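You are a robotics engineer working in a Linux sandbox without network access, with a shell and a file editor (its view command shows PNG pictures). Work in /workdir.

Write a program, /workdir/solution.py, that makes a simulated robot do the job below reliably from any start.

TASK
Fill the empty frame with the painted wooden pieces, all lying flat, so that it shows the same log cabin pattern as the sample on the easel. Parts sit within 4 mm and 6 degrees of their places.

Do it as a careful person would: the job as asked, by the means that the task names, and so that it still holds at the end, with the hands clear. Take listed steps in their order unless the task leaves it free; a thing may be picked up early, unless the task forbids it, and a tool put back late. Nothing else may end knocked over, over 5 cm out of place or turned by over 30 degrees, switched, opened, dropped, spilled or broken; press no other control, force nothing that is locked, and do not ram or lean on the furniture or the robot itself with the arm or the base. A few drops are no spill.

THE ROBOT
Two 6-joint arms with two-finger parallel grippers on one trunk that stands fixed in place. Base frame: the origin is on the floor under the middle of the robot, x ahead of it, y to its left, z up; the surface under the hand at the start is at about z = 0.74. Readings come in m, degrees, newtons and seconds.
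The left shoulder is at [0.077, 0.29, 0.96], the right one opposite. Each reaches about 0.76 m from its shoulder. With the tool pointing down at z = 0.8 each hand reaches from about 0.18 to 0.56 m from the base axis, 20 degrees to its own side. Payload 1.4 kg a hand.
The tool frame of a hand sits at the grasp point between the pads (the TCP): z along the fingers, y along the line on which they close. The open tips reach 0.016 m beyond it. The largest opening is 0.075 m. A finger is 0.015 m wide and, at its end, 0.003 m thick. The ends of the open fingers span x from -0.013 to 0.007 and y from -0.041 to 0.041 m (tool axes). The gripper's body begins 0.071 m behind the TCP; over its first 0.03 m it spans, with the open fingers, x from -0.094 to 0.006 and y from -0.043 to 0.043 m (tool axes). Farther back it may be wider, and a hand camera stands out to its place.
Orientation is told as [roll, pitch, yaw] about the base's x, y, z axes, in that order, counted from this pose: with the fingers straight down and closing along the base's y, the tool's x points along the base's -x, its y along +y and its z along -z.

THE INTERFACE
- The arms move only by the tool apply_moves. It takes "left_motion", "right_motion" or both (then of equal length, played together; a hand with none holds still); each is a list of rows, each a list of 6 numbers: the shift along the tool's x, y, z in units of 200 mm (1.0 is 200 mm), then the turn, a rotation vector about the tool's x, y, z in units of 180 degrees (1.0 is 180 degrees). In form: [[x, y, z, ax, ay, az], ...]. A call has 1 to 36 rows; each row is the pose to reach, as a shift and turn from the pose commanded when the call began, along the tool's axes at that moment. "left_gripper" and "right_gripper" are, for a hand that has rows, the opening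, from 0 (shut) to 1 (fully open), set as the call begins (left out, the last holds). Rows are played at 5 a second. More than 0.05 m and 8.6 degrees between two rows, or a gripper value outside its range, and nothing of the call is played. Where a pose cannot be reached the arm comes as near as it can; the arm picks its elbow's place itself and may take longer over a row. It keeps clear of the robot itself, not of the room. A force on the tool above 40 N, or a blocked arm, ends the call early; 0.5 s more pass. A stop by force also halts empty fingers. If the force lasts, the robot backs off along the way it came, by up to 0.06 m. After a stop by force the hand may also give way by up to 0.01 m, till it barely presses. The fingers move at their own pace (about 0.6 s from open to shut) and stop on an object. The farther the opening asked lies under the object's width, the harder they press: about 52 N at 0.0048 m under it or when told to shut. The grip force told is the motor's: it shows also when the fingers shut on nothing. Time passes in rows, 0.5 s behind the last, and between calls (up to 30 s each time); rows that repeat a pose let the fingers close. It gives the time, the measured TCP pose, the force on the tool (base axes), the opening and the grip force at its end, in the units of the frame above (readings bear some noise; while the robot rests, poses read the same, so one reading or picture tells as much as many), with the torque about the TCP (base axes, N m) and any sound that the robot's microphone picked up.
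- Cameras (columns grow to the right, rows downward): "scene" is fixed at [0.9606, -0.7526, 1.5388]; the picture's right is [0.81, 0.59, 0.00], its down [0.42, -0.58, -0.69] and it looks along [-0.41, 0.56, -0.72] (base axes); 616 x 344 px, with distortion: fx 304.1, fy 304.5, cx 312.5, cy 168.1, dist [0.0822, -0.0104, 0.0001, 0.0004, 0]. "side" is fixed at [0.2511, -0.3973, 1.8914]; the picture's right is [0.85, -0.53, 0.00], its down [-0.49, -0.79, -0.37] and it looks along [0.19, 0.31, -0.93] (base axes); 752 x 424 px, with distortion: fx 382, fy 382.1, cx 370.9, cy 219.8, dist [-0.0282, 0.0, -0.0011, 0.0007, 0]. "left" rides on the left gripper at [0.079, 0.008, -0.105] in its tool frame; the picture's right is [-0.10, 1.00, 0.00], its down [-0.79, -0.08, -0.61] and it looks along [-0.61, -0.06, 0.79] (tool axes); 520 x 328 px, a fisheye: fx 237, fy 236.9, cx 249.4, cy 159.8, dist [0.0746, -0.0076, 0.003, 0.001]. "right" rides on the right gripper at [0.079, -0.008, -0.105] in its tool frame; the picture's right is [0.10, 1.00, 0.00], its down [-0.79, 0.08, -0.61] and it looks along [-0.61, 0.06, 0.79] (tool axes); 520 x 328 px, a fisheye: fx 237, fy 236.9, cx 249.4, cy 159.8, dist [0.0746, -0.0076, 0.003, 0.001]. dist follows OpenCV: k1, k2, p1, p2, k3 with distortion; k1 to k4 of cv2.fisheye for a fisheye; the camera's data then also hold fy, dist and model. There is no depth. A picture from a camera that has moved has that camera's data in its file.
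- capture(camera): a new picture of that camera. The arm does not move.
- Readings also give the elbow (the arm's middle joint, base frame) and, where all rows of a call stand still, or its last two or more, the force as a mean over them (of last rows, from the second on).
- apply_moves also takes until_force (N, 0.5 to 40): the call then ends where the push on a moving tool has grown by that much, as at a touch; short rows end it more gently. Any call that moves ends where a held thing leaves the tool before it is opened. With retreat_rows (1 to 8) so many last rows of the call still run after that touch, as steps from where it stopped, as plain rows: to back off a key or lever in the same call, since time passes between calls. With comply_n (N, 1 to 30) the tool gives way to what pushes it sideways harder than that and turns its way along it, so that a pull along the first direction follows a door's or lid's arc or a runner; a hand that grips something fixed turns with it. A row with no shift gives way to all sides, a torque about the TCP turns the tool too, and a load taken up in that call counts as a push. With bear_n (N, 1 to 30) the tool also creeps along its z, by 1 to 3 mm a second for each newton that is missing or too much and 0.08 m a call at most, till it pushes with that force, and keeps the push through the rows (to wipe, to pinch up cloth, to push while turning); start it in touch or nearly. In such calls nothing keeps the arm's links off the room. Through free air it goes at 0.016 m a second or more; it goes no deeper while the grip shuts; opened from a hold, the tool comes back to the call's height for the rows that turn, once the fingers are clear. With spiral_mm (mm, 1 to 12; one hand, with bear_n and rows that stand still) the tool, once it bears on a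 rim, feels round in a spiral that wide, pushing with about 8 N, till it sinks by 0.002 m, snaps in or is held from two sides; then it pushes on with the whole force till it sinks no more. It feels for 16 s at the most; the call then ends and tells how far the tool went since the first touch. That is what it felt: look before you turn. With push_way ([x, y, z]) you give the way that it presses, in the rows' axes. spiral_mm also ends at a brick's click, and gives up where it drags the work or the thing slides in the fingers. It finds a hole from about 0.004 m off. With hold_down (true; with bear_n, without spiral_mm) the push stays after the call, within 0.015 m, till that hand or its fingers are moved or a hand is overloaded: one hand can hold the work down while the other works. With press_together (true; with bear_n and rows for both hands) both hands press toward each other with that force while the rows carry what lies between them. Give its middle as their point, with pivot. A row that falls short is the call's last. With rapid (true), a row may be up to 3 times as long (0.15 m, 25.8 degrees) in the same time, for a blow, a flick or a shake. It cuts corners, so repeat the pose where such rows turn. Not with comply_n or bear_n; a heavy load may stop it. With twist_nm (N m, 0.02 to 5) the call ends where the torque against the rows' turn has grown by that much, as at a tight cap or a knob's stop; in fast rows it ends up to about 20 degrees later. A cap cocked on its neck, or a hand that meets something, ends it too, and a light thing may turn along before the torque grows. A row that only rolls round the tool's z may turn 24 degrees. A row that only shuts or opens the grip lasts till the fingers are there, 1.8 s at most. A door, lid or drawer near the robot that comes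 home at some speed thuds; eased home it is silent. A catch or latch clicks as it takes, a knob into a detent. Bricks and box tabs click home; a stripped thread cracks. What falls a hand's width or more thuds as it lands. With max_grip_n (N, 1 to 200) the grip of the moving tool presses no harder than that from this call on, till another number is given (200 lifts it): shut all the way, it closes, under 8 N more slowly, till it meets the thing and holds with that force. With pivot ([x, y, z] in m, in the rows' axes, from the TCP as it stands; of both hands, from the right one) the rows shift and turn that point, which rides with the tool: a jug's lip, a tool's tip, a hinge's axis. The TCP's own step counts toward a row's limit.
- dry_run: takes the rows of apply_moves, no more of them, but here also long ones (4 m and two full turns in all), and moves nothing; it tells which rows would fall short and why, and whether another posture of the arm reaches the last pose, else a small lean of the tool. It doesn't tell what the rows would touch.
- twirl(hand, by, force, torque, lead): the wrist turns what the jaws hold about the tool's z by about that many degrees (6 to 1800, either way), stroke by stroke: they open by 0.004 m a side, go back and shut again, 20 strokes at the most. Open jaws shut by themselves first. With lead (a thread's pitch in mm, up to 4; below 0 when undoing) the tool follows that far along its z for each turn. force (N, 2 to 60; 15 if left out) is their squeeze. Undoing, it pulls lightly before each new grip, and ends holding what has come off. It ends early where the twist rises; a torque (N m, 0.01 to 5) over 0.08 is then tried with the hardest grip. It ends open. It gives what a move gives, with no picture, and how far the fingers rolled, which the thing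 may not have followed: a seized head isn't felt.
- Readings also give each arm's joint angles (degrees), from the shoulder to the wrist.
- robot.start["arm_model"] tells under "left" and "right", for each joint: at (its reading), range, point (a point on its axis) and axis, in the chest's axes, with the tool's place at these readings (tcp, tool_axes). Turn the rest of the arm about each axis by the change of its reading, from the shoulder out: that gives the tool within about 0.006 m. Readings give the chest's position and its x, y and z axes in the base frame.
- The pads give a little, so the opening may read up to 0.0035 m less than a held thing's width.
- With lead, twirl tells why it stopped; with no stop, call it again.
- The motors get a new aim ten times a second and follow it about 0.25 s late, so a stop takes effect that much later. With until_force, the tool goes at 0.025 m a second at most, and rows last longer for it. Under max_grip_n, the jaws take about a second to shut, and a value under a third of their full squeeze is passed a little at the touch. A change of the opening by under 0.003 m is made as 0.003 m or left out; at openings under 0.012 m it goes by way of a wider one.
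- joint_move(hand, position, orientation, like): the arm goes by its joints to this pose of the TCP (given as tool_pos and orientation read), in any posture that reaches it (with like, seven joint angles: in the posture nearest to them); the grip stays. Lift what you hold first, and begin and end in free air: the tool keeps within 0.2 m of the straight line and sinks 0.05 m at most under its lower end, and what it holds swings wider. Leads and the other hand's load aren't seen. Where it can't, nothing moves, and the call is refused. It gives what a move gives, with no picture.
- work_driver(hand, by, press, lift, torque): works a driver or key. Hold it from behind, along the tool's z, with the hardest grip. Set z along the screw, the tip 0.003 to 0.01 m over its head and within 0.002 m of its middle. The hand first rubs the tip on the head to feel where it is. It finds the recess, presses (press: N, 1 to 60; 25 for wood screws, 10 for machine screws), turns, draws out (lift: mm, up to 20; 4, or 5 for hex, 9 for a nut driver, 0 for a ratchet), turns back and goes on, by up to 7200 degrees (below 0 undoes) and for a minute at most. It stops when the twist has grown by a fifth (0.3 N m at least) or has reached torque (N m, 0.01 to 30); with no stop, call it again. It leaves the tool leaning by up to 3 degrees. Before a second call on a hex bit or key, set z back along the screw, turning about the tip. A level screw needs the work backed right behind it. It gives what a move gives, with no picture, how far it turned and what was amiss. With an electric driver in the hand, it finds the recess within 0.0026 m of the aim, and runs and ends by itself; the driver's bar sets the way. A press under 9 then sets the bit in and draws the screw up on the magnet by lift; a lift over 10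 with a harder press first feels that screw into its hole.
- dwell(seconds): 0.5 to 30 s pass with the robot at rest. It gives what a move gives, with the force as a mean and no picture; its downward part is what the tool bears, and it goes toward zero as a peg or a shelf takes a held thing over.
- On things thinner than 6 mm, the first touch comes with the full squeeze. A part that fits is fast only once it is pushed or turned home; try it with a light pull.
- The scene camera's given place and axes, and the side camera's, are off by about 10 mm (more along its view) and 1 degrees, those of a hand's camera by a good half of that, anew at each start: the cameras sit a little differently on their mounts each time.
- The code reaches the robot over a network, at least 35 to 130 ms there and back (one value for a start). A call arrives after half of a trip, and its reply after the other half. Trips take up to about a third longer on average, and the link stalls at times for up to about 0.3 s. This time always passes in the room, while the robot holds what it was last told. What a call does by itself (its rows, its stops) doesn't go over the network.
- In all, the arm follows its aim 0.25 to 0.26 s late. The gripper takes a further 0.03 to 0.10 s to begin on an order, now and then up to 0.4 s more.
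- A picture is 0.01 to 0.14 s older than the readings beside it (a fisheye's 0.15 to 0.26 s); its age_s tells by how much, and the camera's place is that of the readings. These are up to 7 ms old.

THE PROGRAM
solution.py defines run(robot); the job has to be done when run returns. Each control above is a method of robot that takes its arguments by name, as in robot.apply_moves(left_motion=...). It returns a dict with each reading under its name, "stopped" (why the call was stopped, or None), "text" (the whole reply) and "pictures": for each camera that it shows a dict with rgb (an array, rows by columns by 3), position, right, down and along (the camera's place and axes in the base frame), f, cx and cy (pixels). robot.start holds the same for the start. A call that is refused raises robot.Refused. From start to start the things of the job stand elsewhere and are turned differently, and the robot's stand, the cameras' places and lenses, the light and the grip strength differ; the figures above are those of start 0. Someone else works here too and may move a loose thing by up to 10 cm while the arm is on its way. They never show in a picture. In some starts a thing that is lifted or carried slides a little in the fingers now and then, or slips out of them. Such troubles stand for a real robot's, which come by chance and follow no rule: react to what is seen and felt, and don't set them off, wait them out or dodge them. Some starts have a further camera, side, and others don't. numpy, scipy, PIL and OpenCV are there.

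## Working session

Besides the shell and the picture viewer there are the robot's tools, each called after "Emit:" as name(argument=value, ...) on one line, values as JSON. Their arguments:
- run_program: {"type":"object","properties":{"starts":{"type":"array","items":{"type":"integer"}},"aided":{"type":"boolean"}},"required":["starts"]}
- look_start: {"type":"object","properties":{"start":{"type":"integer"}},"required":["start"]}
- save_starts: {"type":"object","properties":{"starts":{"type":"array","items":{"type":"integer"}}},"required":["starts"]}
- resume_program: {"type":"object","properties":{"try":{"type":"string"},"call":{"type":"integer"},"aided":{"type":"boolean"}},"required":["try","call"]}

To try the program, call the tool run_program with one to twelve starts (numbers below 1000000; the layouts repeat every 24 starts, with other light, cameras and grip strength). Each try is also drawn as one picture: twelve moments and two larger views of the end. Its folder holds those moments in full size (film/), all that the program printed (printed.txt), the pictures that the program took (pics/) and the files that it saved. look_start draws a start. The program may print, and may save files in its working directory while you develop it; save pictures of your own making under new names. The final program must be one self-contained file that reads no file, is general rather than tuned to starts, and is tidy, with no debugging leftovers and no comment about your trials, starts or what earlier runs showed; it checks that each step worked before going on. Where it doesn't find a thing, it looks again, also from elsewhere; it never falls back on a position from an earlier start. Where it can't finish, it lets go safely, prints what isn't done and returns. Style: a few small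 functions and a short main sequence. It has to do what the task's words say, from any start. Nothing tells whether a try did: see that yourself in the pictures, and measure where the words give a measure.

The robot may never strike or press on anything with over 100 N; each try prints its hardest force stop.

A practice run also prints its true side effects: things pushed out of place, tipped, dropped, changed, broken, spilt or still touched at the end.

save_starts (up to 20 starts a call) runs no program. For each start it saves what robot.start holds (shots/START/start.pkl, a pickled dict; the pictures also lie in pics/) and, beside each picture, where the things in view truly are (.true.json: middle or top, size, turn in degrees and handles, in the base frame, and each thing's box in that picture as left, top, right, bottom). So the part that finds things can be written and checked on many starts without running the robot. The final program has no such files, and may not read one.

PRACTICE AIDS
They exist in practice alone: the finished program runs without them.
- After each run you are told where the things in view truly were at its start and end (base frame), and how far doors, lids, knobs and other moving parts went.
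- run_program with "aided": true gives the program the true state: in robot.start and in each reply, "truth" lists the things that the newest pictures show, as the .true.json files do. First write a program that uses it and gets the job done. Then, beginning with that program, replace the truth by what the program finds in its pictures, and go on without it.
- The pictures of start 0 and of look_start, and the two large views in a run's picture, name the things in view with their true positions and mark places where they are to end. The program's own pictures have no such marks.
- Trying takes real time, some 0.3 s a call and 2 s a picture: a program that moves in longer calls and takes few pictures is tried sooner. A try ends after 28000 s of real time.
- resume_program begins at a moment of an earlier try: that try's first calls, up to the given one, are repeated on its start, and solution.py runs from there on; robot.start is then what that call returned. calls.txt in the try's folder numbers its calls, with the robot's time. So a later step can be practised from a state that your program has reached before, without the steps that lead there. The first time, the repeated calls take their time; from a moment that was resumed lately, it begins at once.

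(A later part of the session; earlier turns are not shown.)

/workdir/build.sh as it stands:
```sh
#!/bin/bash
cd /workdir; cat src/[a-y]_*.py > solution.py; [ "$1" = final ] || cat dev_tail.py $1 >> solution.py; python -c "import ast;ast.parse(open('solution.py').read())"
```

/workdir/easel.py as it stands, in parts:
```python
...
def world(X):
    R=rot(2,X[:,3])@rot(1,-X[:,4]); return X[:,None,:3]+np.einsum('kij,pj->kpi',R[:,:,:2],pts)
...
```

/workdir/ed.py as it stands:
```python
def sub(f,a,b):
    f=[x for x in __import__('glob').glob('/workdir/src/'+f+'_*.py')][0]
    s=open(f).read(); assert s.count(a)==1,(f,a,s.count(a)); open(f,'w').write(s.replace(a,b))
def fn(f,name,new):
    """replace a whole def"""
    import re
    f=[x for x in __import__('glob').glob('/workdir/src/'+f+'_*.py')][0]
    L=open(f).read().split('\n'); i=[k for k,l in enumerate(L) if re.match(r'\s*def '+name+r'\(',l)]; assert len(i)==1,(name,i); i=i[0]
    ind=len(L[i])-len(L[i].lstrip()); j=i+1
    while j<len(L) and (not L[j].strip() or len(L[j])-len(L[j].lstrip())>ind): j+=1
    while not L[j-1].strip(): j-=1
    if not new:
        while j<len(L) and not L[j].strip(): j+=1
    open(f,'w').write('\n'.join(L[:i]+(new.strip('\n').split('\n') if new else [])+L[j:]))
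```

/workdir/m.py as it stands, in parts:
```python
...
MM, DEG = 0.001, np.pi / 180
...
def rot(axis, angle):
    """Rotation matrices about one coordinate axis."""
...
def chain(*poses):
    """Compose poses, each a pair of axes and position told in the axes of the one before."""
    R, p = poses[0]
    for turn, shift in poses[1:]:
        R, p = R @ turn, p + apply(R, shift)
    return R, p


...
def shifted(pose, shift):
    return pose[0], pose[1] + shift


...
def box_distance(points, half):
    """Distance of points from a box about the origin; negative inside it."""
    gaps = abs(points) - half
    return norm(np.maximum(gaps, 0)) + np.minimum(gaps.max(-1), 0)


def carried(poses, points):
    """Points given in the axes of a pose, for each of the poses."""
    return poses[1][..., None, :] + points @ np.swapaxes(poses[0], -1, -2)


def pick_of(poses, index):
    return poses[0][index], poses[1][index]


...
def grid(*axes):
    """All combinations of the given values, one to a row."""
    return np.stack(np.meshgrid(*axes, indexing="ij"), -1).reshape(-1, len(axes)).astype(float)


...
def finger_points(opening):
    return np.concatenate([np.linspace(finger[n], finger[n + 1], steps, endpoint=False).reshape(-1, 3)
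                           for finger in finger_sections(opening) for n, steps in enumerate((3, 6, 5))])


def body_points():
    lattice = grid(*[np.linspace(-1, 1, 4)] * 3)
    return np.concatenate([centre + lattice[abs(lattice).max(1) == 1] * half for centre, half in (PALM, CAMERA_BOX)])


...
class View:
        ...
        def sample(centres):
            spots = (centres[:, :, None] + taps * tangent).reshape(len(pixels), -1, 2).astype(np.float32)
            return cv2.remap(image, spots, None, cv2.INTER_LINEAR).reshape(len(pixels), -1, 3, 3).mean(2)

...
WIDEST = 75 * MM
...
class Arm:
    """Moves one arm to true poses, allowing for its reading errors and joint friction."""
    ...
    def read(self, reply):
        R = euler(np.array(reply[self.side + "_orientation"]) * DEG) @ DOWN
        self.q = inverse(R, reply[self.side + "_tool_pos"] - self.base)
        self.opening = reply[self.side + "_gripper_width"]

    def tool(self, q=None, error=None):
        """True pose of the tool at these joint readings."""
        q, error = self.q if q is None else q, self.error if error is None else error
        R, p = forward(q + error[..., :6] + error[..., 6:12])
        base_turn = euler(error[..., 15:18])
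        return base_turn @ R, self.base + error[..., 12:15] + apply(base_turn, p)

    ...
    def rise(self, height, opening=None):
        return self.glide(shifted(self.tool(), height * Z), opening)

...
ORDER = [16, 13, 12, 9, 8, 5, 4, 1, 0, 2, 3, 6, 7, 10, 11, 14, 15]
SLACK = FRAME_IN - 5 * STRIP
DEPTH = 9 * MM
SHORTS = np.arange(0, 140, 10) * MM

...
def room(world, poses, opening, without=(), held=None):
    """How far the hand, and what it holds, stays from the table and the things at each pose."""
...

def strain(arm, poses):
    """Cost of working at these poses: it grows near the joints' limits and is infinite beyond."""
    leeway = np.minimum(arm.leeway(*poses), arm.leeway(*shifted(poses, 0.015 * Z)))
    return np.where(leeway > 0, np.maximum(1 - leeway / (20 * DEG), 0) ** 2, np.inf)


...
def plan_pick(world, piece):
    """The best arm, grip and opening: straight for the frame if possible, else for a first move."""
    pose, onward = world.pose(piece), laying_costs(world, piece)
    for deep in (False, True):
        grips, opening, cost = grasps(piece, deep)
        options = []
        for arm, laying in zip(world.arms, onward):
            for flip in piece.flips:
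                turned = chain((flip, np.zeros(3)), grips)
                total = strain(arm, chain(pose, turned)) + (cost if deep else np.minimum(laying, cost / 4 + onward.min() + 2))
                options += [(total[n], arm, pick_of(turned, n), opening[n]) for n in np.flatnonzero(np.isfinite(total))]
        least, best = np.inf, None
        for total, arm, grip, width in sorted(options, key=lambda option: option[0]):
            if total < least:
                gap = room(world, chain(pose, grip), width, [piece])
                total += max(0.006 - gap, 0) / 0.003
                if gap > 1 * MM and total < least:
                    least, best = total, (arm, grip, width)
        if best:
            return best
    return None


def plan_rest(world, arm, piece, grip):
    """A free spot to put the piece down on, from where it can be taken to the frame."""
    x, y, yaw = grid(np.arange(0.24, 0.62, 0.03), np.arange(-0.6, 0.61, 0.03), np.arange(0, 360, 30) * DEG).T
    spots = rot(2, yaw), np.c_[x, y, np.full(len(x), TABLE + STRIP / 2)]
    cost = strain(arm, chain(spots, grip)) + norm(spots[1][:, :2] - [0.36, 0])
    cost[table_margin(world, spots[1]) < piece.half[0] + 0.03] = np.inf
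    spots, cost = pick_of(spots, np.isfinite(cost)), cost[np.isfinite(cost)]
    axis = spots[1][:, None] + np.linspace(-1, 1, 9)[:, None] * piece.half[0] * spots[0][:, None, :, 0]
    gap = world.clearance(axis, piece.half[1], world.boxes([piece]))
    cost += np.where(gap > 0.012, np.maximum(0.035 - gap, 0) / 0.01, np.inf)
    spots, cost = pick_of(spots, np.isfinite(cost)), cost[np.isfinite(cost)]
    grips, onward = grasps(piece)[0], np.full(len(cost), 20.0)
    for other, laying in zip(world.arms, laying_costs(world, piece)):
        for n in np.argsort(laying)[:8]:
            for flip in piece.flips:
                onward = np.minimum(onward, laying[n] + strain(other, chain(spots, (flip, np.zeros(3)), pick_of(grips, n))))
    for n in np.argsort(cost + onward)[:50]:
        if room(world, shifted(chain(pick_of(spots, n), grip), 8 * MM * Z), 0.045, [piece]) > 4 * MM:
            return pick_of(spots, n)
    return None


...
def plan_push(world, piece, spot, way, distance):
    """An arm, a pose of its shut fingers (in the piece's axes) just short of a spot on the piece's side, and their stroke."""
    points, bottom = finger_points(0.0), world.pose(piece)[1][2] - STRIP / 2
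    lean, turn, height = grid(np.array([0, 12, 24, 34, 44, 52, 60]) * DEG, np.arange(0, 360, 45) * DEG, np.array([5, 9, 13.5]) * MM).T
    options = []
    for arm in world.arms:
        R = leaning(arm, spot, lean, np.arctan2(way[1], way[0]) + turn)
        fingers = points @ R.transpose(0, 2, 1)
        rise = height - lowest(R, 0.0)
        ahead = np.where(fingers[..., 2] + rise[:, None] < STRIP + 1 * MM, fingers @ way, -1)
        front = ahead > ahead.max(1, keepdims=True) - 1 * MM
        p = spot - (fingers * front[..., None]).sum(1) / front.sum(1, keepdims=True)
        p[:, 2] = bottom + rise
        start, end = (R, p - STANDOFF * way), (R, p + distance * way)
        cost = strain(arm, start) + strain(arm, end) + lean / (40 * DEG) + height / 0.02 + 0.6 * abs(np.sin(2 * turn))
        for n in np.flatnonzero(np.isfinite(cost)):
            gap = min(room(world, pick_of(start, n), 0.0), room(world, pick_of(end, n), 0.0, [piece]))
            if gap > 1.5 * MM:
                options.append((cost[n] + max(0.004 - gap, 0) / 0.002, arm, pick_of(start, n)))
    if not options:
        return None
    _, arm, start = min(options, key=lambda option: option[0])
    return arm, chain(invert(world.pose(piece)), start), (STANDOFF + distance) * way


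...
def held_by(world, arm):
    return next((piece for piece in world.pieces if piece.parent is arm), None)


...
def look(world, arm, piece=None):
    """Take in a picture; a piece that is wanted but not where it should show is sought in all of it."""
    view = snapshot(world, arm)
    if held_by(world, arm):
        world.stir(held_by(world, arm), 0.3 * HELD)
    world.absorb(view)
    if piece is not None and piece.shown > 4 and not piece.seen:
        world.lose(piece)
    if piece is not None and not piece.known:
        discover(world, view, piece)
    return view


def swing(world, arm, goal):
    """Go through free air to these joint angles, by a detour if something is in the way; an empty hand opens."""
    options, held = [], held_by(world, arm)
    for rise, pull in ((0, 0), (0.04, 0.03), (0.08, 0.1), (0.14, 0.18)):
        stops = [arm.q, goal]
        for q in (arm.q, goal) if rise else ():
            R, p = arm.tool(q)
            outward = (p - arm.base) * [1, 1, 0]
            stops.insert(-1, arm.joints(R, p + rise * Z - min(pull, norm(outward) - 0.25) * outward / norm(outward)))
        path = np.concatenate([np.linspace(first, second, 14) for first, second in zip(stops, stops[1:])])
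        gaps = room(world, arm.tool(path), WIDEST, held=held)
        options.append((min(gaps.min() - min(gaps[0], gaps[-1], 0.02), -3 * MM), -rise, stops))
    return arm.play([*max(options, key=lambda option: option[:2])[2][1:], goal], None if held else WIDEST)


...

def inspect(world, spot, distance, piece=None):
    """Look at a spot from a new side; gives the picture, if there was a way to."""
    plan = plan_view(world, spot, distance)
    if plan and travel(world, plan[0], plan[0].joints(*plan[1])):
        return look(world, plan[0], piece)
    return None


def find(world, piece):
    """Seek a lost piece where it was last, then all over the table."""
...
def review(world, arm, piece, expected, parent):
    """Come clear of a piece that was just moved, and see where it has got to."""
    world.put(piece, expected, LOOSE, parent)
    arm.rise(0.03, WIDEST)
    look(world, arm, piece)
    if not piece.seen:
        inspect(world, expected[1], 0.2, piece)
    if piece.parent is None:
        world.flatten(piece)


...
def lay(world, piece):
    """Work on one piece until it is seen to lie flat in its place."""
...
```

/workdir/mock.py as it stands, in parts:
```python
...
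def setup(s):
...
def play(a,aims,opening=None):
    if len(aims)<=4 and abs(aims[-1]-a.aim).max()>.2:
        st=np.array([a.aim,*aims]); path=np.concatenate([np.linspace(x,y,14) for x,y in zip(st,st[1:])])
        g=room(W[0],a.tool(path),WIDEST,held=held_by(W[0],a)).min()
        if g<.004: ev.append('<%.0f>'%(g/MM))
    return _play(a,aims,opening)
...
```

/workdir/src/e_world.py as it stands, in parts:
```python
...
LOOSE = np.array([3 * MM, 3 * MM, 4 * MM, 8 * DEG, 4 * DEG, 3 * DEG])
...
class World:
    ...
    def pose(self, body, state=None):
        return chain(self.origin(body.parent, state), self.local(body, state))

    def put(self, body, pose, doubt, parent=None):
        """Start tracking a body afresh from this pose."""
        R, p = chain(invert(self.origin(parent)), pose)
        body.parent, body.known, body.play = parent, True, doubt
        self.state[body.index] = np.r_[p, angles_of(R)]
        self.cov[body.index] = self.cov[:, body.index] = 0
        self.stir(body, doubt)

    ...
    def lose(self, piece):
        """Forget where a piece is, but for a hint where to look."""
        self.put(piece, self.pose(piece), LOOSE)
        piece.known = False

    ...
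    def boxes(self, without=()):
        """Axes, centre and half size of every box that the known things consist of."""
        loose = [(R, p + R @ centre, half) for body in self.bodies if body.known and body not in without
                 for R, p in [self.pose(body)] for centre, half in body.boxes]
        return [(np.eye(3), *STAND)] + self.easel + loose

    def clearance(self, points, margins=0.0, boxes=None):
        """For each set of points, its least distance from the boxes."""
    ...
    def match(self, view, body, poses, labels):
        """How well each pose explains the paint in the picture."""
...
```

```bash
cd /workdir && python - <<'E'
from ed import *
sub('g','''DEPTH = 9 * MM
''','''DEPTH, STANDOFF = 9 * MM, 5 * MM
''')
E
cat > mk.sh <<'E'
#!/bin/bash
cd /workdir; ./build.sh; python -c "import off"; (python mock.py 0 1 2 3 4 5 6 7 8 9 10 11 > m1.txt 2>&1 &  python mock.py 12 13 14 15 16 17 18 19 20 21 22 23 > m2.txt 2>&1; wait); cat m1.txt m2.txt | sed -E 's/ (...[0-9]+):RS\b//g; s/ cre162:R?Sn\b//' | cut -c1-300
E
chmod +x mk.sh; ./mk.sh
```

```text
0 t937 cpu10 cre144:~-40/0RS pin108:~20/21S tea162:~-50/0RS
1 t1104 cpu14 tea180:~0/-22RS cre144:RS100nnn pin108:S80nn yel72:S70nn whi36:S50nn red36:~0/20S tea162:~0/-12S
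2 t974 cpu11 cre144:S40n pur144:~-20/11RS pin108:S20n red36:~0/50RS gre54:~0/12RS
3 t821 cpu9 red36:~-0/-40RS tea162:~-20/-11S
4 t877 cpu9 red36:~0/30S
5 t896 cpu9 pin108:~-40/9RS gre72:~-50/0RS red36:~0/30S whi54:~-0/-12S cre162:~-40/0RSn
6 t1226 cpu15 cre144:(52)d~20/11RS60nn pur144:~-50/0RS pin108:~-40/0RS40n yel72:RS20n yel90:(52)d~-10/-12RS
7 t1072 cpu12 cre144:S40n pin108:RS20n whi36:~40/0RS blu90:(60)d~-30/19S
8 t1105 cpu13 cre144:S90nnn pin108:S80nn blu108:~40/0RS yel72:S40n whi36:RS20n pur126:~40/17RS
9 t1202 cpu14 tea180:~-40/-17RS cre144:S90nnn pin108:~0/-12RS50nn blu108:(52)d~40/9RS yel72:~10/-12S50nn whi36:~50/0RS20n
10 t791 cpu9 pin108:~30/19<-20><-22>S
11 t1043 cpu13 cre144:S80nn pin108:RS60nn yel72:S40n whi36:S30n red36:~-0/-40R~-0/-10S whi54:(52)dS cre162:~-40/0RSn
12 t935 cpu12 cre144:S50nn pin108:S30n blu108:~40/0RS gre72:~20/-11S red36:~-0/-20S yel90:~0/-12RS
13 t920 cpu10 cre144:S40n pur126:(60)d~-20/11RS cre162:<3>Sn
14 t1160 cpu14 cre144:RS70nn pur144:~-10/-12RS pin108:S50nn yel72:S100nnn whi36:S10n red36:R~-0/-10S yel90:~-20/-11RS
15 t888 cpu10 cre144:~50/-8RS gre72:(60)d~-50/0RS red36:~-0/-20S whi54:~-40/0RS gre54:(52)dS blu90:~-50/14RS
16 t1098 cpu13 cre144:S70nn pin108:~30/10S70nn yel72:S30n gre72:~-10/-12RS whi36:~-50/0RS10n pur126:~-40/0RS
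17 t954 cpu11 cre144:S30n pin126:~10/12RS tea162:~0/-12S
18 t957 cpu10 blu108:~-10/-12RS whi36:(60)d~-40/-9RS red36:~0/40RS whi54:~0/-22S
19 t897 cpu10 cre144:~-50/-8RS20n gre72:~-50/0RS
20 t1284 cpu17 cre144:S130nnnn pin108:S100nnn yel72:RS90nnn whi36:~-40/0RS70nn red36:R~0/30S
21 t822 cpu7 blu108:~10/12S red36:~-0/-20S tea162:~-10/-12S
22 t963 cpu10 blu90:~-10/-22S pin126:~-0/-22RS
23 t1025 cpu10 tea180:<-3>RS red36:~-0/-40RS whi54:~50/0RS tea162:~-40/0RS
```

```bash
cd /workdir && cat > t11.py <<'E'
from mock import *
import mock
np.set_printoptions(precision=3,suppress=True)
rb,w=setup(int(sys.argv[1])); W[0]=w
pl=Arm.play
def play(a,aims,opening=None):
    if len(aims)<=4 and abs(aims[-1]-a.aim).max()>.2:
        st=np.array([a.aim,*aims]); path=np.concatenate([np.linspace(x,y,14) for x,y in zip(st,st[1:])])
        g=room(w,a.tool(path),WIDEST,held=held_by(w,a))
        if g.min()<0:
            print(a.side,held_by(w,a),(g/MM).round()); k=g.argmin(); R,p=a.tool(path[k]); print(p,R[:,2],R[:,0],(st/DEG).round())
            pts=carried((R,p),np.r_[body_points(),finger_points(WIDEST)])
            for n,b in enumerate(w.boxes()):
                d=box_distance((pts-b[1])@b[0],b[2])
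                if d.min()<.004: print(' box',n,d.min(),d.argmin(),len(body_points()))
    return pl(a,aims,opening)
Arm.play=play
for n in ORDER: m.lay(w,w.pieces[n])
E
python t11.py 10; python t11.py 23
```

```text
right None [ 33.  35.  36.  33.  19.  13.  13.  16.  14.  11.   1. -10. -20. -19. -19. -19. -19. -19. -19. -19. -19. -19. -19. -19. -19. -19. -19. -19.]
[ 0.628 -0.082  0.821] [ 0.456  0.326 -0.828] [-0.885  0.267 -0.382] [[ 23.  60.  62.  61. -30.  82.]
 [ 15.  67.  42.  35.  -9.  26.]
 [ 15.  67.  42.  35.  -9.  26.]]
 box 1 -0.019722444068594205 168 112
right pink piece of 108 mm [-19. -20.  -6.  -9. -16. -19. -22. -15.   3.  21.  32.  33.  35.  37.  37.  37.  37.  37.  37.  37.  37.  37.  37.  37.  37.  37.  37.  37.]
[ 0.563 -0.087  0.817] [ 0.287  0.416 -0.863] [-0.717 -0.503 -0.482] [[ 15.  68.  44.  33.  -9.  26.]
 [ 23.  42.  83.  42. -27. -63.]
 [ 23.  42.  83.  42. -27. -63.]]
right teal piece of 180 mm [-3.  5. 13. 22. 31. 41. 52. 55. 55. 55. 55. 55. 55. 55. 55. 55. 55. 55. 55. 55. 55. 55. 55. 55. 55. 55. 55. 55.]
[ 0.23  -0.024  0.815] [-0.  0. -1.] [-0.997  0.072  0.   ] [[ 52.  26. 111.  42.  -0.  56.]
 [ 46.  46.  76.  57.  -0. -14.]
 [ 46.  46.  76.  57.  -0. -14.]]
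```

```bash
cd /workdir && python - <<'E'
from mock import *
np.set_printoptions(precision=3,suppress=True)
for s in range(24):
    rb,w=setup(s); out=[]
    for p in w.pieces:
        R,c=w.pose(p); pts=carried((R,c),grid(np.linspace(-1,1,13),[-1,1],[1])*p.half)
        d=min(w.clearance((pts+h*Z)[None],boxes=w.easel)[0] for h in (0,.03,.06,.1))
        if d<.02: out.append('%s d%.0f %s'%(p,d/MM,(rot(2,w.sample[3]).T@(c-w.sample[:3]))[:2]))
    if out: print(s,w.sample,out)
E
ls shots/10/pics
```

```text
0 [ 0.852 -0.092  0.848 -0.133  1.023] ['purple piece of 144 mm d0 [-0.147 -0.109]']
10 [0.639 0.044 0.848 0.039 1.023] ['pink piece of 108 mm d8 [ 0.038 -0.133]']
22 [ 0.79   0.055  0.848 -0.01   1.023] ['blue piece of 90 mm d15 [-0.105  0.075]']
000_left.json
000_left.png
000_left.true.json
000_right.json
000_right.png
000_right.true.json
000_scene.json
000_scene.png
000_scene.true.json
000_side.json
000_side.png
000_side.true.json
```

View /workdir/shots/10/pics/000_scene.png

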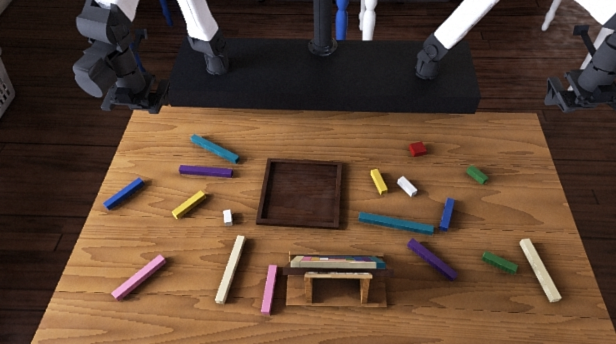

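```bash
cd /workdir && python - <<'E'
from ed import *
sub('g','''def strain(arm''','''def room_above(world, pose, opening, without=()):
    """The least room on the way down to a pose."""
    return room(world, shifted(pose, np.array([[0], [0.025], [0.05], [0.08]]) * Z), opening, without).min()


def spread(world, pose):
    """The widest opening that the fingers have room for at a pose."""
    return next((opening for opening in (WIDEST, 0.05) if room(world, pose, opening) > 8 * MM), 0.028)


def strain(arm''')
sub('g','gap = room(world, chain(pose, grip), width, [piece])','gap = room_above(world, chain(pose, grip), width, [piece])')
sub('g','gap = min(room(world, pick_of(start, n), 0.0), room(world, pick_of(end, n), 0.0, [piece]))','gap = min(room_above(world, pick_of(start, n), 0.0), room_above(world, pick_of(end, n), 0.0, [piece]))')
sub('g','if room(world, shifted(chain(pick_of(spots, n), grip), 8 * MM * Z), 0.045, [piece]) > 4 * MM:','if room_above(world, shifted(chain(pick_of(spots, n), grip), 8 * MM * Z), 0.045, [piece]) > 4 * MM:')
sub('h','''    options, held = [], held_by(world, arm)
''','''    options, held = [], held_by(world, arm)
    opening = arm.opening if held else min(spread(world, arm.tool(q)) for q in (arm.q, goal))
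''')
sub('h','gaps = room(world, arm.tool(path), WIDEST, held=held)','gaps = room(world, arm.tool(path), opening, held=held)')
sub('h','None if held else WIDEST)','None if held else opening)')
sub('h','''    world.lose(piece)
    arm.rise(0.03, WIDEST)
    return False''','''    world.lose(piece)
    come_clear(world, arm)
    return False''')
sub('h','''    world.put(piece, expected, LOOSE, parent)
    arm.rise(0.03, WIDEST)''','''    world.put(piece, expected, LOOSE, parent)
    come_clear(world, arm)''')
sub('h','''def inspect(world''','''def come_clear(world, arm):
    arm.rise(0.03, spread(world, shifted(arm.tool(), 0.03 * Z)))


def inspect(world''')
s=open('mock.py').read().replace("room(W[0],a.tool(path),WIDEST,","room(W[0],a.tool(path),opening or .018,"); open('mock.py','w').write(s)
E
./mk.sh | grep -E '<|FAIL|Err|^(0|10|22) '
```

```text
0 t937 cpu10 cre144:~-40/0RS pin108:~20/21S tea162:~-50/0RS
10 t793 cpu8 pin108:~30/19<2>S
22 t963 cpu9 blu90:~-10/-22S pin126:~-0/-22RS
23 t1025 cpu10 tea180:<-3>RS red36:~-0/-40RS whi54:~50/0RS tea162:~-40/0RS
```

```bash
cd /workdir && cat > ev.sh <<'E'
#!/bin/bash
# compact event log
python3 - "$@" <<'P'
import sys,re,glob
def short(t):
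    v=[float(x) for x in re.findall(r'-?\d+\.\d*',t[t.index('gaps'):])]
    if max(v[0],v[1],v[3],v[4])<2.2 and min(v[0],v[1],v[3],v[4])>-2 and max(-v[2],-v[5])<4: return '.'
    return '[%.0f,%.0f;%.0f,%.0f'%(v[0],v[3],v[1],v[4])+(' z%.0f,%.0f r%.0f'%(-v[2],-v[5],v[6]) if max(-v[2],-v[5])>=4 else '')+']'+('f%.1f'%v[7] if v[7]<.5 else '')
runs=[r[14:] for a in sys.argv[1:] for r in sorted(glob.glob('/workdir/runs/'+a+('' if '_' in a else '_*')))]
for run in runs:
    out=[]; cur=''; ex=False
    for l in open(f'/workdir/runs/{run}/log.txt'):
        m=re.match(r'\[c(\d+) l(\d+)\] (.*)',l)
        if not m: continue
        t=m[3].replace(' piece of ','').replace(' mm',''); t=re.sub(r'\s+',' ',t) if not t.startswith('  ') else t
        if t.startswith('lay'): out.append(cur); cur=f'l{m[2]} {t[4:]}:'
        elif t.startswith('pick'): a=t.split(); cur+=f' P{a[1][0]}({a[4]},{a[6]},{a[8]})'.replace('-0,','0,')
        elif t.startswith(' -> pick'): cur+='' if 'True' in t else f'!{m[2]}'
        elif t.startswith('rest'): cur+=' R'
        elif t.startswith('seat'): cur+=' S'+(t.split()[-1] if t.split()[-1]!='0' else '')
        elif t.startswith('push'): a=t.split(); v=[float(x) for x in re.findall(r'-?\d+\.\d*',t[t.index('['):])]; cur+=f' {"n" if a[3]=="in" else "shove"}{a[2][0]}{a[5]}'+('x%+.0f'%v[0] if abs(v[0])>abs(v[1]) else 'y%+.0f'%v[1])
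        elif t.startswith('examine'): ex=True; last=cur[cur.rfind('['):] if cur.endswith(']') else '.'
        elif t.startswith(' -> examine'): ex=False; s=short(t) if 'gaps' in t else '?'; cur+='' if s==last else '>'+s
        elif t.startswith('find_frame'): cur+=f' FRAME@{m[2]}'
        elif t.startswith('find'): cur+=f' find@{m[2]}'
        elif t.startswith('audit'): out.append(cur); cur='audit'
        elif t.startswith(' -> audit'): cur+=t[9:]
        elif t.startswith((' -> seat',' -> push')): cur+=short(t) if 'gaps' in t else '?'
        elif t.startswith(' -> lay'): cur+='' if 'True' in t else ' FAIL'
        elif t.startswith(('STOP','end','Trace','note')) or t.startswith('map') and '[]' not in t: cur+=' {'+t[:90]+'}'
    easy=r'l\d+ \w+: P.\([^)]*\)( R P.\([^)]*\))? S\d*(\.|\[[^]z]*\](>\.|>\[[^]z]*\])?( n.\d+[xy]\+\d+(\.|\[[^]z]*\])(>\.|>\[[^]z]*\])?){0,%d}(?<=\.))'%int(__import__('os').environ.get('N',1))
    print(run,' | '.join(re.sub(r'^(l\d+ \w\w\w)[a-z]*',r'\1',x)[:420] for x in [*out,cur] if x and not re.fullmatch(easy,x)))
P
E
./build.sh
```

```text
(no output)
```

Emit:
run_program(starts=[0,4,1,6,15,21])

```text
start 0: the program ran to its end; ended at 3775 s after 2658 calls; force stops 0; side effects: none; picture: runs/026_start0/film.png
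truly, at the start (base frame, m): empty frame middle [0.483, -0.151, 0.747], turned 179.0 degrees; red wooden square middle [0.427, 0.007, 0.749], turned -127.0 degrees; white wooden strip middle [0.558, -0.508, 0.749], turned -44.0 degrees; white wooden strip middle [0.505, 0.035, 0.749], turned -19.0 degrees; green wooden strip middle [0.294, 0.014, 0.749], turned 48.0 degrees; green wooden strip middle [0.46, 0.349, 0.749], turned -97.0 degrees; yellow wooden strip middle [0.327, 0.178, 0.749], turned -20.0 degrees; yellow wooden strip middle [0.526, -0.399, 0.749], turned -106.0 degrees; blue wooden strip middle [0.605, 0.385, 0.749], turned 80.0 degrees; blue wooden strip middle [0.424, -0.347, 0.749], turned 69.0 degrees; pink wooden strip middle [0.691, -0.086, 0.749], turned -43.0 degrees; pink wooden strip middle [0.547, -0.611, 0.749], turned 128.0 degrees; purple wooden strip middle [0.548, 0.163, 0.749], turned 116.0 degrees; purple wooden strip middle [0.692, -0.181, 0.749], turned -9.0 degrees; cream wooden strip middle [0.69, 0.155, 0.749], turned -153.0 degrees; cream wooden strip middle [0.57, -0.3, 0.749], turned -6.0 degrees
truly, at the end (base frame, m): empty frame middle [0.507, -0.151, 0.747], turned 174.0 degrees; red wooden square middle [0.508, -0.149, 0.755], turned -96.0 degrees; white wooden strip middle [0.535, -0.152, 0.755], turned 84.0 degrees; white wooden strip middle [0.514, -0.177, 0.755], turned -6.0 degrees; green wooden strip middle [0.48, -0.155, 0.755], turned 84.0 degrees; green wooden strip middle [0.51, -0.122, 0.755], turned -6.0 degrees; yellow wooden strip middle [0.553, -0.154, 0.755], turned -96.0 degrees; yellow wooden strip middle [0.512, -0.195, 0.755], turned 174.0 degrees; blue wooden strip middle [0.462, -0.154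, 0.755], turned -96.0 degrees; blue wooden strip middle [0.512, -0.105, 0.755], turned -6.0 degrees; pink wooden strip middle [0.57, -0.156, 0.755], turned 84.0 degrees; pink wooden strip middle [0.51, -0.213, 0.755], turned 174.0 degrees; purple wooden strip middle [0.443, -0.153, 0.755], turned 84.0 degrees; purple wooden strip middle [0.515, -0.087, 0.755], turned -6.0 degrees; cream wooden strip middle [0.588, -0.159, 0.755], turned -96.0 degrees; cream wooden strip middle [0.505, -0.233, 0.755], turned -6.0 degrees
Not done: the blue piece of 108 mm is not in its place.
Not done: the teal piece of 162 mm is not in its place.

start 4: the program ran to its end; ended at 889 s after 602 calls; force stops 0; side effects: none; picture: runs/026_start4/film.png
truly, at the start (base frame, m): empty frame middle [0.498, -0.141, 0.747], turned -88.0 degrees; red wooden square middle [0.572, 0.018, 0.749], turned -40.0 degrees; white wooden strip middle [0.258, -0.439, 0.749], turned 97.0 degrees; white wooden strip middle [0.567, 0.255, 0.749], turned 77.0 degrees; green wooden strip middle [0.247, 0.014, 0.749], turned 112.0 degrees; green wooden strip middle [0.465, 0.313, 0.749], turned 109.0 degrees; yellow wooden strip middle [0.415, 0.09, 0.749], turned 90.0 degrees; yellow wooden strip middle [0.397, -0.492, 0.749], turned -33.0 degrees; blue wooden strip middle [0.446, 0.229, 0.749], turned -175.0 degrees; blue wooden strip middle [0.334, -0.338, 0.749], turned 167.0 degrees; pink wooden strip middle [0.455, -0.306, 0.749], turned -31.0 degrees; pink wooden strip middle [0.556, -0.597, 0.749], turned -86.0 degrees; purple wooden strip middle [0.562, 0.131, 0.749], turned -180.0 degrees; purple wooden strip middle [0.606, -0.457, 0.749], turned 139.0 degrees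; cream wooden strip middle [0.346, 0.324, 0.749], turned -24.0 degrees; cream wooden strip middle [0.611, -0.32, 0.749], turned 168.0 degrees
truly, at the end (base frame, m): empty frame middle [0.502, -0.133, 0.747], turned -89.0 degrees; red wooden square middle [0.503, -0.131, 0.755], turned -89.0 degrees; white wooden strip middle [0.53, -0.131, 0.755], turned -89.0 degrees; white wooden strip middle [0.513, -0.158, 0.755], turned 1.0 degrees; green wooden strip middle [0.476, -0.141, 0.755], turned 91.0 degrees; green wooden strip middle [0.503, -0.104, 0.755], turned 1.0 degrees; yellow wooden strip middle [0.548, -0.131, 0.755], turned 91.0 degrees; yellow wooden strip middle [0.513, -0.176, 0.755], turned 1.0 degrees; blue wooden strip middle [0.458, -0.142, 0.755], turned 91.0 degrees; blue wooden strip middle [0.502, -0.087, 0.755], turned -179.0 degrees; pink wooden strip middle [0.566, -0.13, 0.755], turned -89.0 degrees; pink wooden strip middle [0.513, -0.195, 0.755], turned 1.0 degrees; purple wooden strip middle [0.441, -0.142, 0.755], turned 91.0 degrees; purple wooden strip middle [0.501, -0.069, 0.755], turned -179.0 degrees; cream wooden strip middle [0.584, -0.131, 0.755], turned 91.0 degrees; cream wooden strip middle [0.513, -0.213, 0.755], turned -179.0 degrees

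start 1: the program ran to its end; ended at 3896 s after 2462 calls; force stops 0; side effects: none; picture: runs/026_start1/film.png
truly, at the start (base frame, m): empty frame middle [0.569, -0.139, 0.747], turned 11.0 degrees; red wooden square middle [0.31, 0.06, 0.749], turned -125.0 degrees; white wooden strip middle [0.322, -0.182, 0.749], turned -141.0 degrees; white wooden strip middle [0.566, 0.069, 0.749], turned -141.0 degrees; green wooden strip middle [0.313, 0.2, 0.749], turned -22.0 degrees; green wooden strip middle [0.499, 0.038, 0.749], turned -98.0 degrees; yellow wooden strip middle [0.372, 0.119, 0.749], turned -83.0 degrees; yellow wooden strip middle [0.449, -0.612, 0.749], turned -85.0 degrees; blue wooden strip middle [0.375, -0.052, 0.749], turned -119.0 degrees; blue wooden strip middle [0.665, -0.357, 0.749], turned 155.0 degrees; pink wooden strip middle [0.33, -0.3, 0.749], turned -69.0 degrees; pink wooden strip middle [0.323, -0.503, 0.749], turned 113.0 degrees; purple wooden strip middle [0.507, 0.351, 0.749], turned -57.0 degrees; purple wooden strip middle [0.476, -0.434, 0.749], turned 0.0 degrees; cream wooden strip middle [0.506, 0.193, 0.749], turned 138.0 degrees; cream wooden strip middle [0.464, -0.334, 0.749], turned 35.0 degrees
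truly, at the end (base frame, m): empty frame middle [0.543, -0.07, 0.747], turned 16.0 degrees; red wooden square middle [0.544, -0.068, 0.755], turned 106.0 degrees; white wooden strip middle [0.57, -0.061, 0.755], turned 106.0 degrees; white wooden strip middle [0.56, -0.091, 0.755], turned -164.0 degrees; green wooden strip middle [0.521, -0.084, 0.755], turned 106.0 degrees; green wooden strip middle [0.536, -0.042, 0.755], turned -164.0 degrees; yellow wooden strip middle [0.587, -0.056, 0.755], turned -74.0 degrees; yellow wooden strip middle [0.565, -0.109, 0.755], turned 16.0 degrees; blue wooden strip middle [0.502, -0.09, 0.755], turned -74.0 degrees; blue wooden strip middle [0.532, -0.025, 0.755], turned -164.0 degrees; pink wooden strip middle [0.605, -0.051, 0.755], turned -74.0 degrees; pink wooden strip middle [0.569, -0.127, 0.755], turned -164.0 degrees; purple wooden strip middle [0.485, -0.095, 0.755], turned -74.0 degrees; purple wooden strip middle [0.526, -0.008, 0.755], turned 16.0 degrees; cream wooden strip middle [0.622, -0.047, 0.755], turned 106.0 degrees; cream wooden strip middle [0.572, -0.145, 0.755], turned 16.0 degrees
Not done: the teal piece of 162 mm is not in its place.

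start 6: the program ran to its end; ended at 1146 s after 692 calls; force stops 0; side effects: none; picture: runs/026_start6/film.png
truly, at the start (base frame, m): empty frame middle [0.544, -0.066, 0.747], turned -90.0 degrees; red wooden square middle [0.54, 0.106, 0.749], turned 154.0 degrees; white wooden strip middle [0.461, -0.204, 0.749], turned -36.0 degrees; white wooden strip middle [0.616, 0.201, 0.749], turned -122.0 degrees; green wooden strip middle [0.406, 0.349, 0.749], turned 174.0 degrees; green wooden strip middle [0.664, 0.341, 0.749], turned 16.0 degrees; yellow wooden strip middle [0.424, 0.112, 0.749], turned 140.0 degrees; yellow wooden strip middle [0.729, -0.338, 0.749], turned 102.0 degrees; blue wooden strip middle [0.516, 0.256, 0.749], turned -15.0 degrees; blue wooden strip middle [0.394, -0.102, 0.749], turned 102.0 degrees; pink wooden strip middle [0.719, -0.203, 0.749], turned 175.0 degrees; pink wooden strip middle [0.573, -0.469, 0.749], turned 6.0 degrees; purple wooden strip middle [0.526, 0.422, 0.749], turned 127.0 degrees; purple wooden strip middle [0.765, -0.442, 0.749], turned 167.0 degrees; cream wooden strip middle [0.748, 0.242, 0.749], turned -89.0 degrees; cream wooden strip middle [0.537, -0.321, 0.749], turned 11.0 degrees
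truly, at the end (base frame, m): empty frame middle [0.545, -0.065, 0.747], turned -90.0 degrees; red wooden square middle [0.546, -0.064, 0.755], turned -1.0 degrees; white wooden strip middle [0.573, -0.063, 0.755], turned -90.0 degrees; white wooden strip middle [0.555, -0.091, 0.755], turned -1.0 degrees; green wooden strip middle [0.519, -0.073, 0.755], turned -91.0 degrees; green wooden strip middle [0.546, -0.036, 0.755], turned 180.0 degrees; yellow wooden strip middle [0.591, -0.064, 0.755], turned -90.0 degrees; yellow wooden strip middle [0.555, -0.109, 0.755], turned 0.0 degrees; blue wooden strip middle [0.501, -0.072, 0.755], turned -91.0 degrees; blue wooden strip middle [0.546, -0.019, 0.755], turned 0.0 degrees; pink wooden strip middle [0.609, -0.064, 0.755], turned -90.0 degrees; pink wooden strip middle [0.554, -0.127, 0.755], turned -1.0 degrees; purple wooden strip middle [0.483, -0.073, 0.755], turned 89.0 degrees; purple wooden strip middle [0.546, -0.001, 0.755], turned 0.0 degrees; cream wooden strip middle [0.627, -0.064, 0.755], turned 90.0 degrees; cream wooden strip middle [0.554, -0.145, 0.755], turned 0.0 degrees

start 15: the program ran to its end; ended at 854 s after 635 calls; force stops 0; side effects: none; picture: runs/026_start15/film.png
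truly, at the start (base frame, m): empty frame middle [0.437, -0.395, 0.747], turned -134.0 degrees; red wooden square middle [0.617, -0.239, 0.749], turned 132.0 degrees; white wooden strip middle [0.312, -0.263, 0.749], turned 21.0 degrees; white wooden strip middle [0.623, -0.067, 0.749], turned 163.0 degrees; green wooden strip middle [0.718, -0.373, 0.749], turned -115.0 degrees; green wooden strip middle [0.762, -0.099, 0.749], turned -114.0 degrees; yellow wooden strip middle [0.493, -0.154, 0.749], turned -42.0 degrees; yellow wooden strip middle [0.389, -0.561, 0.749], turned 144.0 degrees; blue wooden strip middle [0.74, -0.041, 0.749], turned -124.0 degrees; blue wooden strip middle [0.132, -0.673, 0.749], turned 83.0 degrees; pink wooden strip middle [0.104, -0.485, 0.749], turned 27.0 degrees; pink wooden strip middle [0.187, -0.806, 0.749], turned -84.0 degrees; purple wooden strip middle [0.363, -0.071, 0.749], turned 163.0 degrees; purple wooden strip middle [0.199, -0.556, 0.749], turned -61.0 degrees; cream wooden strip middle [0.763, -0.222, 0.749], turned 47.0 degrees; cream wooden strip middle [0.24, -0.496, 0.749], turned -42.0 degrees
truly, at the end (base frame, m): empty frame middle [0.437, -0.394, 0.747], turned -134.0 degrees; red wooden square middle [0.617, -0.239, 0.749], turned 132.0 degrees; white wooden strip middle [0.312, -0.263, 0.749], turned 21.0 degrees; white wooden strip middle [0.623, -0.067, 0.749], turned 163.0 degrees; green wooden strip middle [0.718, -0.373, 0.749], turned -115.0 degrees; green wooden strip middle [0.762, -0.099, 0.749], turned -114.0 degrees; yellow wooden strip middle [0.493, -0.154, 0.749], turned -42.0 degrees; yellow wooden strip middle [0.389, -0.561, 0.749], turned 144.0 degrees; blue wooden strip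 middle [0.74, -0.041, 0.749], turned -124.0 degrees; blue wooden strip middle [0.132, -0.673, 0.749], turned 83.0 degrees; pink wooden strip middle [0.104, -0.485, 0.749], turned 27.0 degrees; pink wooden strip middle [0.187, -0.806, 0.749], turned -84.0 degrees; purple wooden strip middle [0.363, -0.071, 0.749], turned 163.0 degrees; purple wooden strip middle [0.482, -0.35, 0.755], turned -45.0 degrees; cream wooden strip middle [0.496, -0.45, 0.755], turned 45.0 degrees; cream wooden strip middle [0.24, -0.496, 0.749], turned -42.0 degrees
Not done: the pink piece of 108 mm is not in its place.
Not done: the blue piece of 108 mm is not in its place.
Not done: the yellow piece of 72 mm is not in its place.
Not done: the green piece of 72 mm is not in its place.
Not done: the white piece of 36 mm is not in its place.
Not done: the red piece of 36 mm is not in its place.
Not done: the white piece of 54 mm is not in its place.
Not done: the green piece of 54 mm is not in its place.
Not done: the yellow piece of 90 mm is not in its place.
Not done: the blue piece of 90 mm is not in its place.
Not done: the pink piece of 126 mm is not in its place.
Not done: the purple piece of 126 mm is not in its place.
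Not done: the cream piece of 162 mm is not in its place.
Not done: the teal piece of 162 mm is not in its place.

start 21: the program ran to its end; ended at 928 s after 614 calls; force stops 0; side effects: none; picture: runs/026_start21/film.png
truly, at the start (base frame, m): empty frame middle [0.405, -0.079, 0.747], turned -3.0 degrees; red wooden square middle [0.601, -0.176, 0.749], turned 118.0 degrees; white wooden strip middle [0.459, -0.227, 0.749], turned 157.0 degrees; white wooden strip middle [0.532, 0.177, 0.749], turned -64.0 degrees; green wooden strip middle [0.57, 0.384, 0.749], turned 160.0 degrees; green wooden strip middle [0.543, 0.273, 0.749], turned -169.0 degrees; yellow wooden strip middle [0.62, 0.072, 0.749], turned 160.0 degrees; yellow wooden strip middle [0.235, -0.301, 0.749], turned -65.0 degrees; blue wooden strip middle [0.657, 0.194, 0.749], turned -1.0 degrees; blue wooden strip middle [0.623, -0.331, 0.749], turned -76.0 degrees; pink wooden strip middle [0.451, -0.373, 0.749], turned 10.0 degrees; pink wooden strip middle [0.297, -0.612, 0.749], turned -159.0 degrees; purple wooden strip middle [0.361, 0.122, 0.749], turned 70.0 degrees; purple wooden strip middle [0.484, -0.447, 0.749], turned 9.0 degrees; cream wooden strip middle [0.324, 0.37, 0.749], turned -154.0 degrees; cream wooden strip middle [0.367, -0.309, 0.749], turned 13.0 degrees
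truly, at the end (base frame, m): empty frame middle [0.406, -0.078, 0.747], turned -3.0 degrees; red wooden square middle [0.408, -0.077, 0.755], turned 87.0 degrees; white wooden strip middle [0.435, -0.078, 0.755], turned -93.0 degrees; white wooden strip middle [0.415, -0.104, 0.755], turned -3.0 degrees; green wooden strip middle [0.381, -0.084, 0.755], turned 87.0 degrees; green wooden strip middle [0.409, -0.05, 0.755], turned 177.0 degrees; yellow wooden strip middle [0.453, -0.079, 0.755], turned 87.0 degrees; yellow wooden strip middle [0.415, -0.123, 0.755], turned -3.0 degrees; blue wooden strip middle [0.363, -0.083, 0.755], turned -93.0 degrees; blue wooden strip middle [0.41, -0.032, 0.755], turned -3.0 degrees; pink wooden strip middle [0.471, -0.08, 0.755], turned 87.0 degrees; pink wooden strip middle [0.414, -0.141, 0.755], turned 177.0 degrees; purple wooden strip middle [0.345, -0.083, 0.755], turned 87.0 degrees; purple wooden strip middle [0.411, -0.014, 0.755], turned -3.0 degrees; cream wooden strip middle [0.488, -0.081, 0.755], turned -93.0 degrees; cream wooden strip middle [0.412, -0.159, 0.755], turned -3.0 degrees
```

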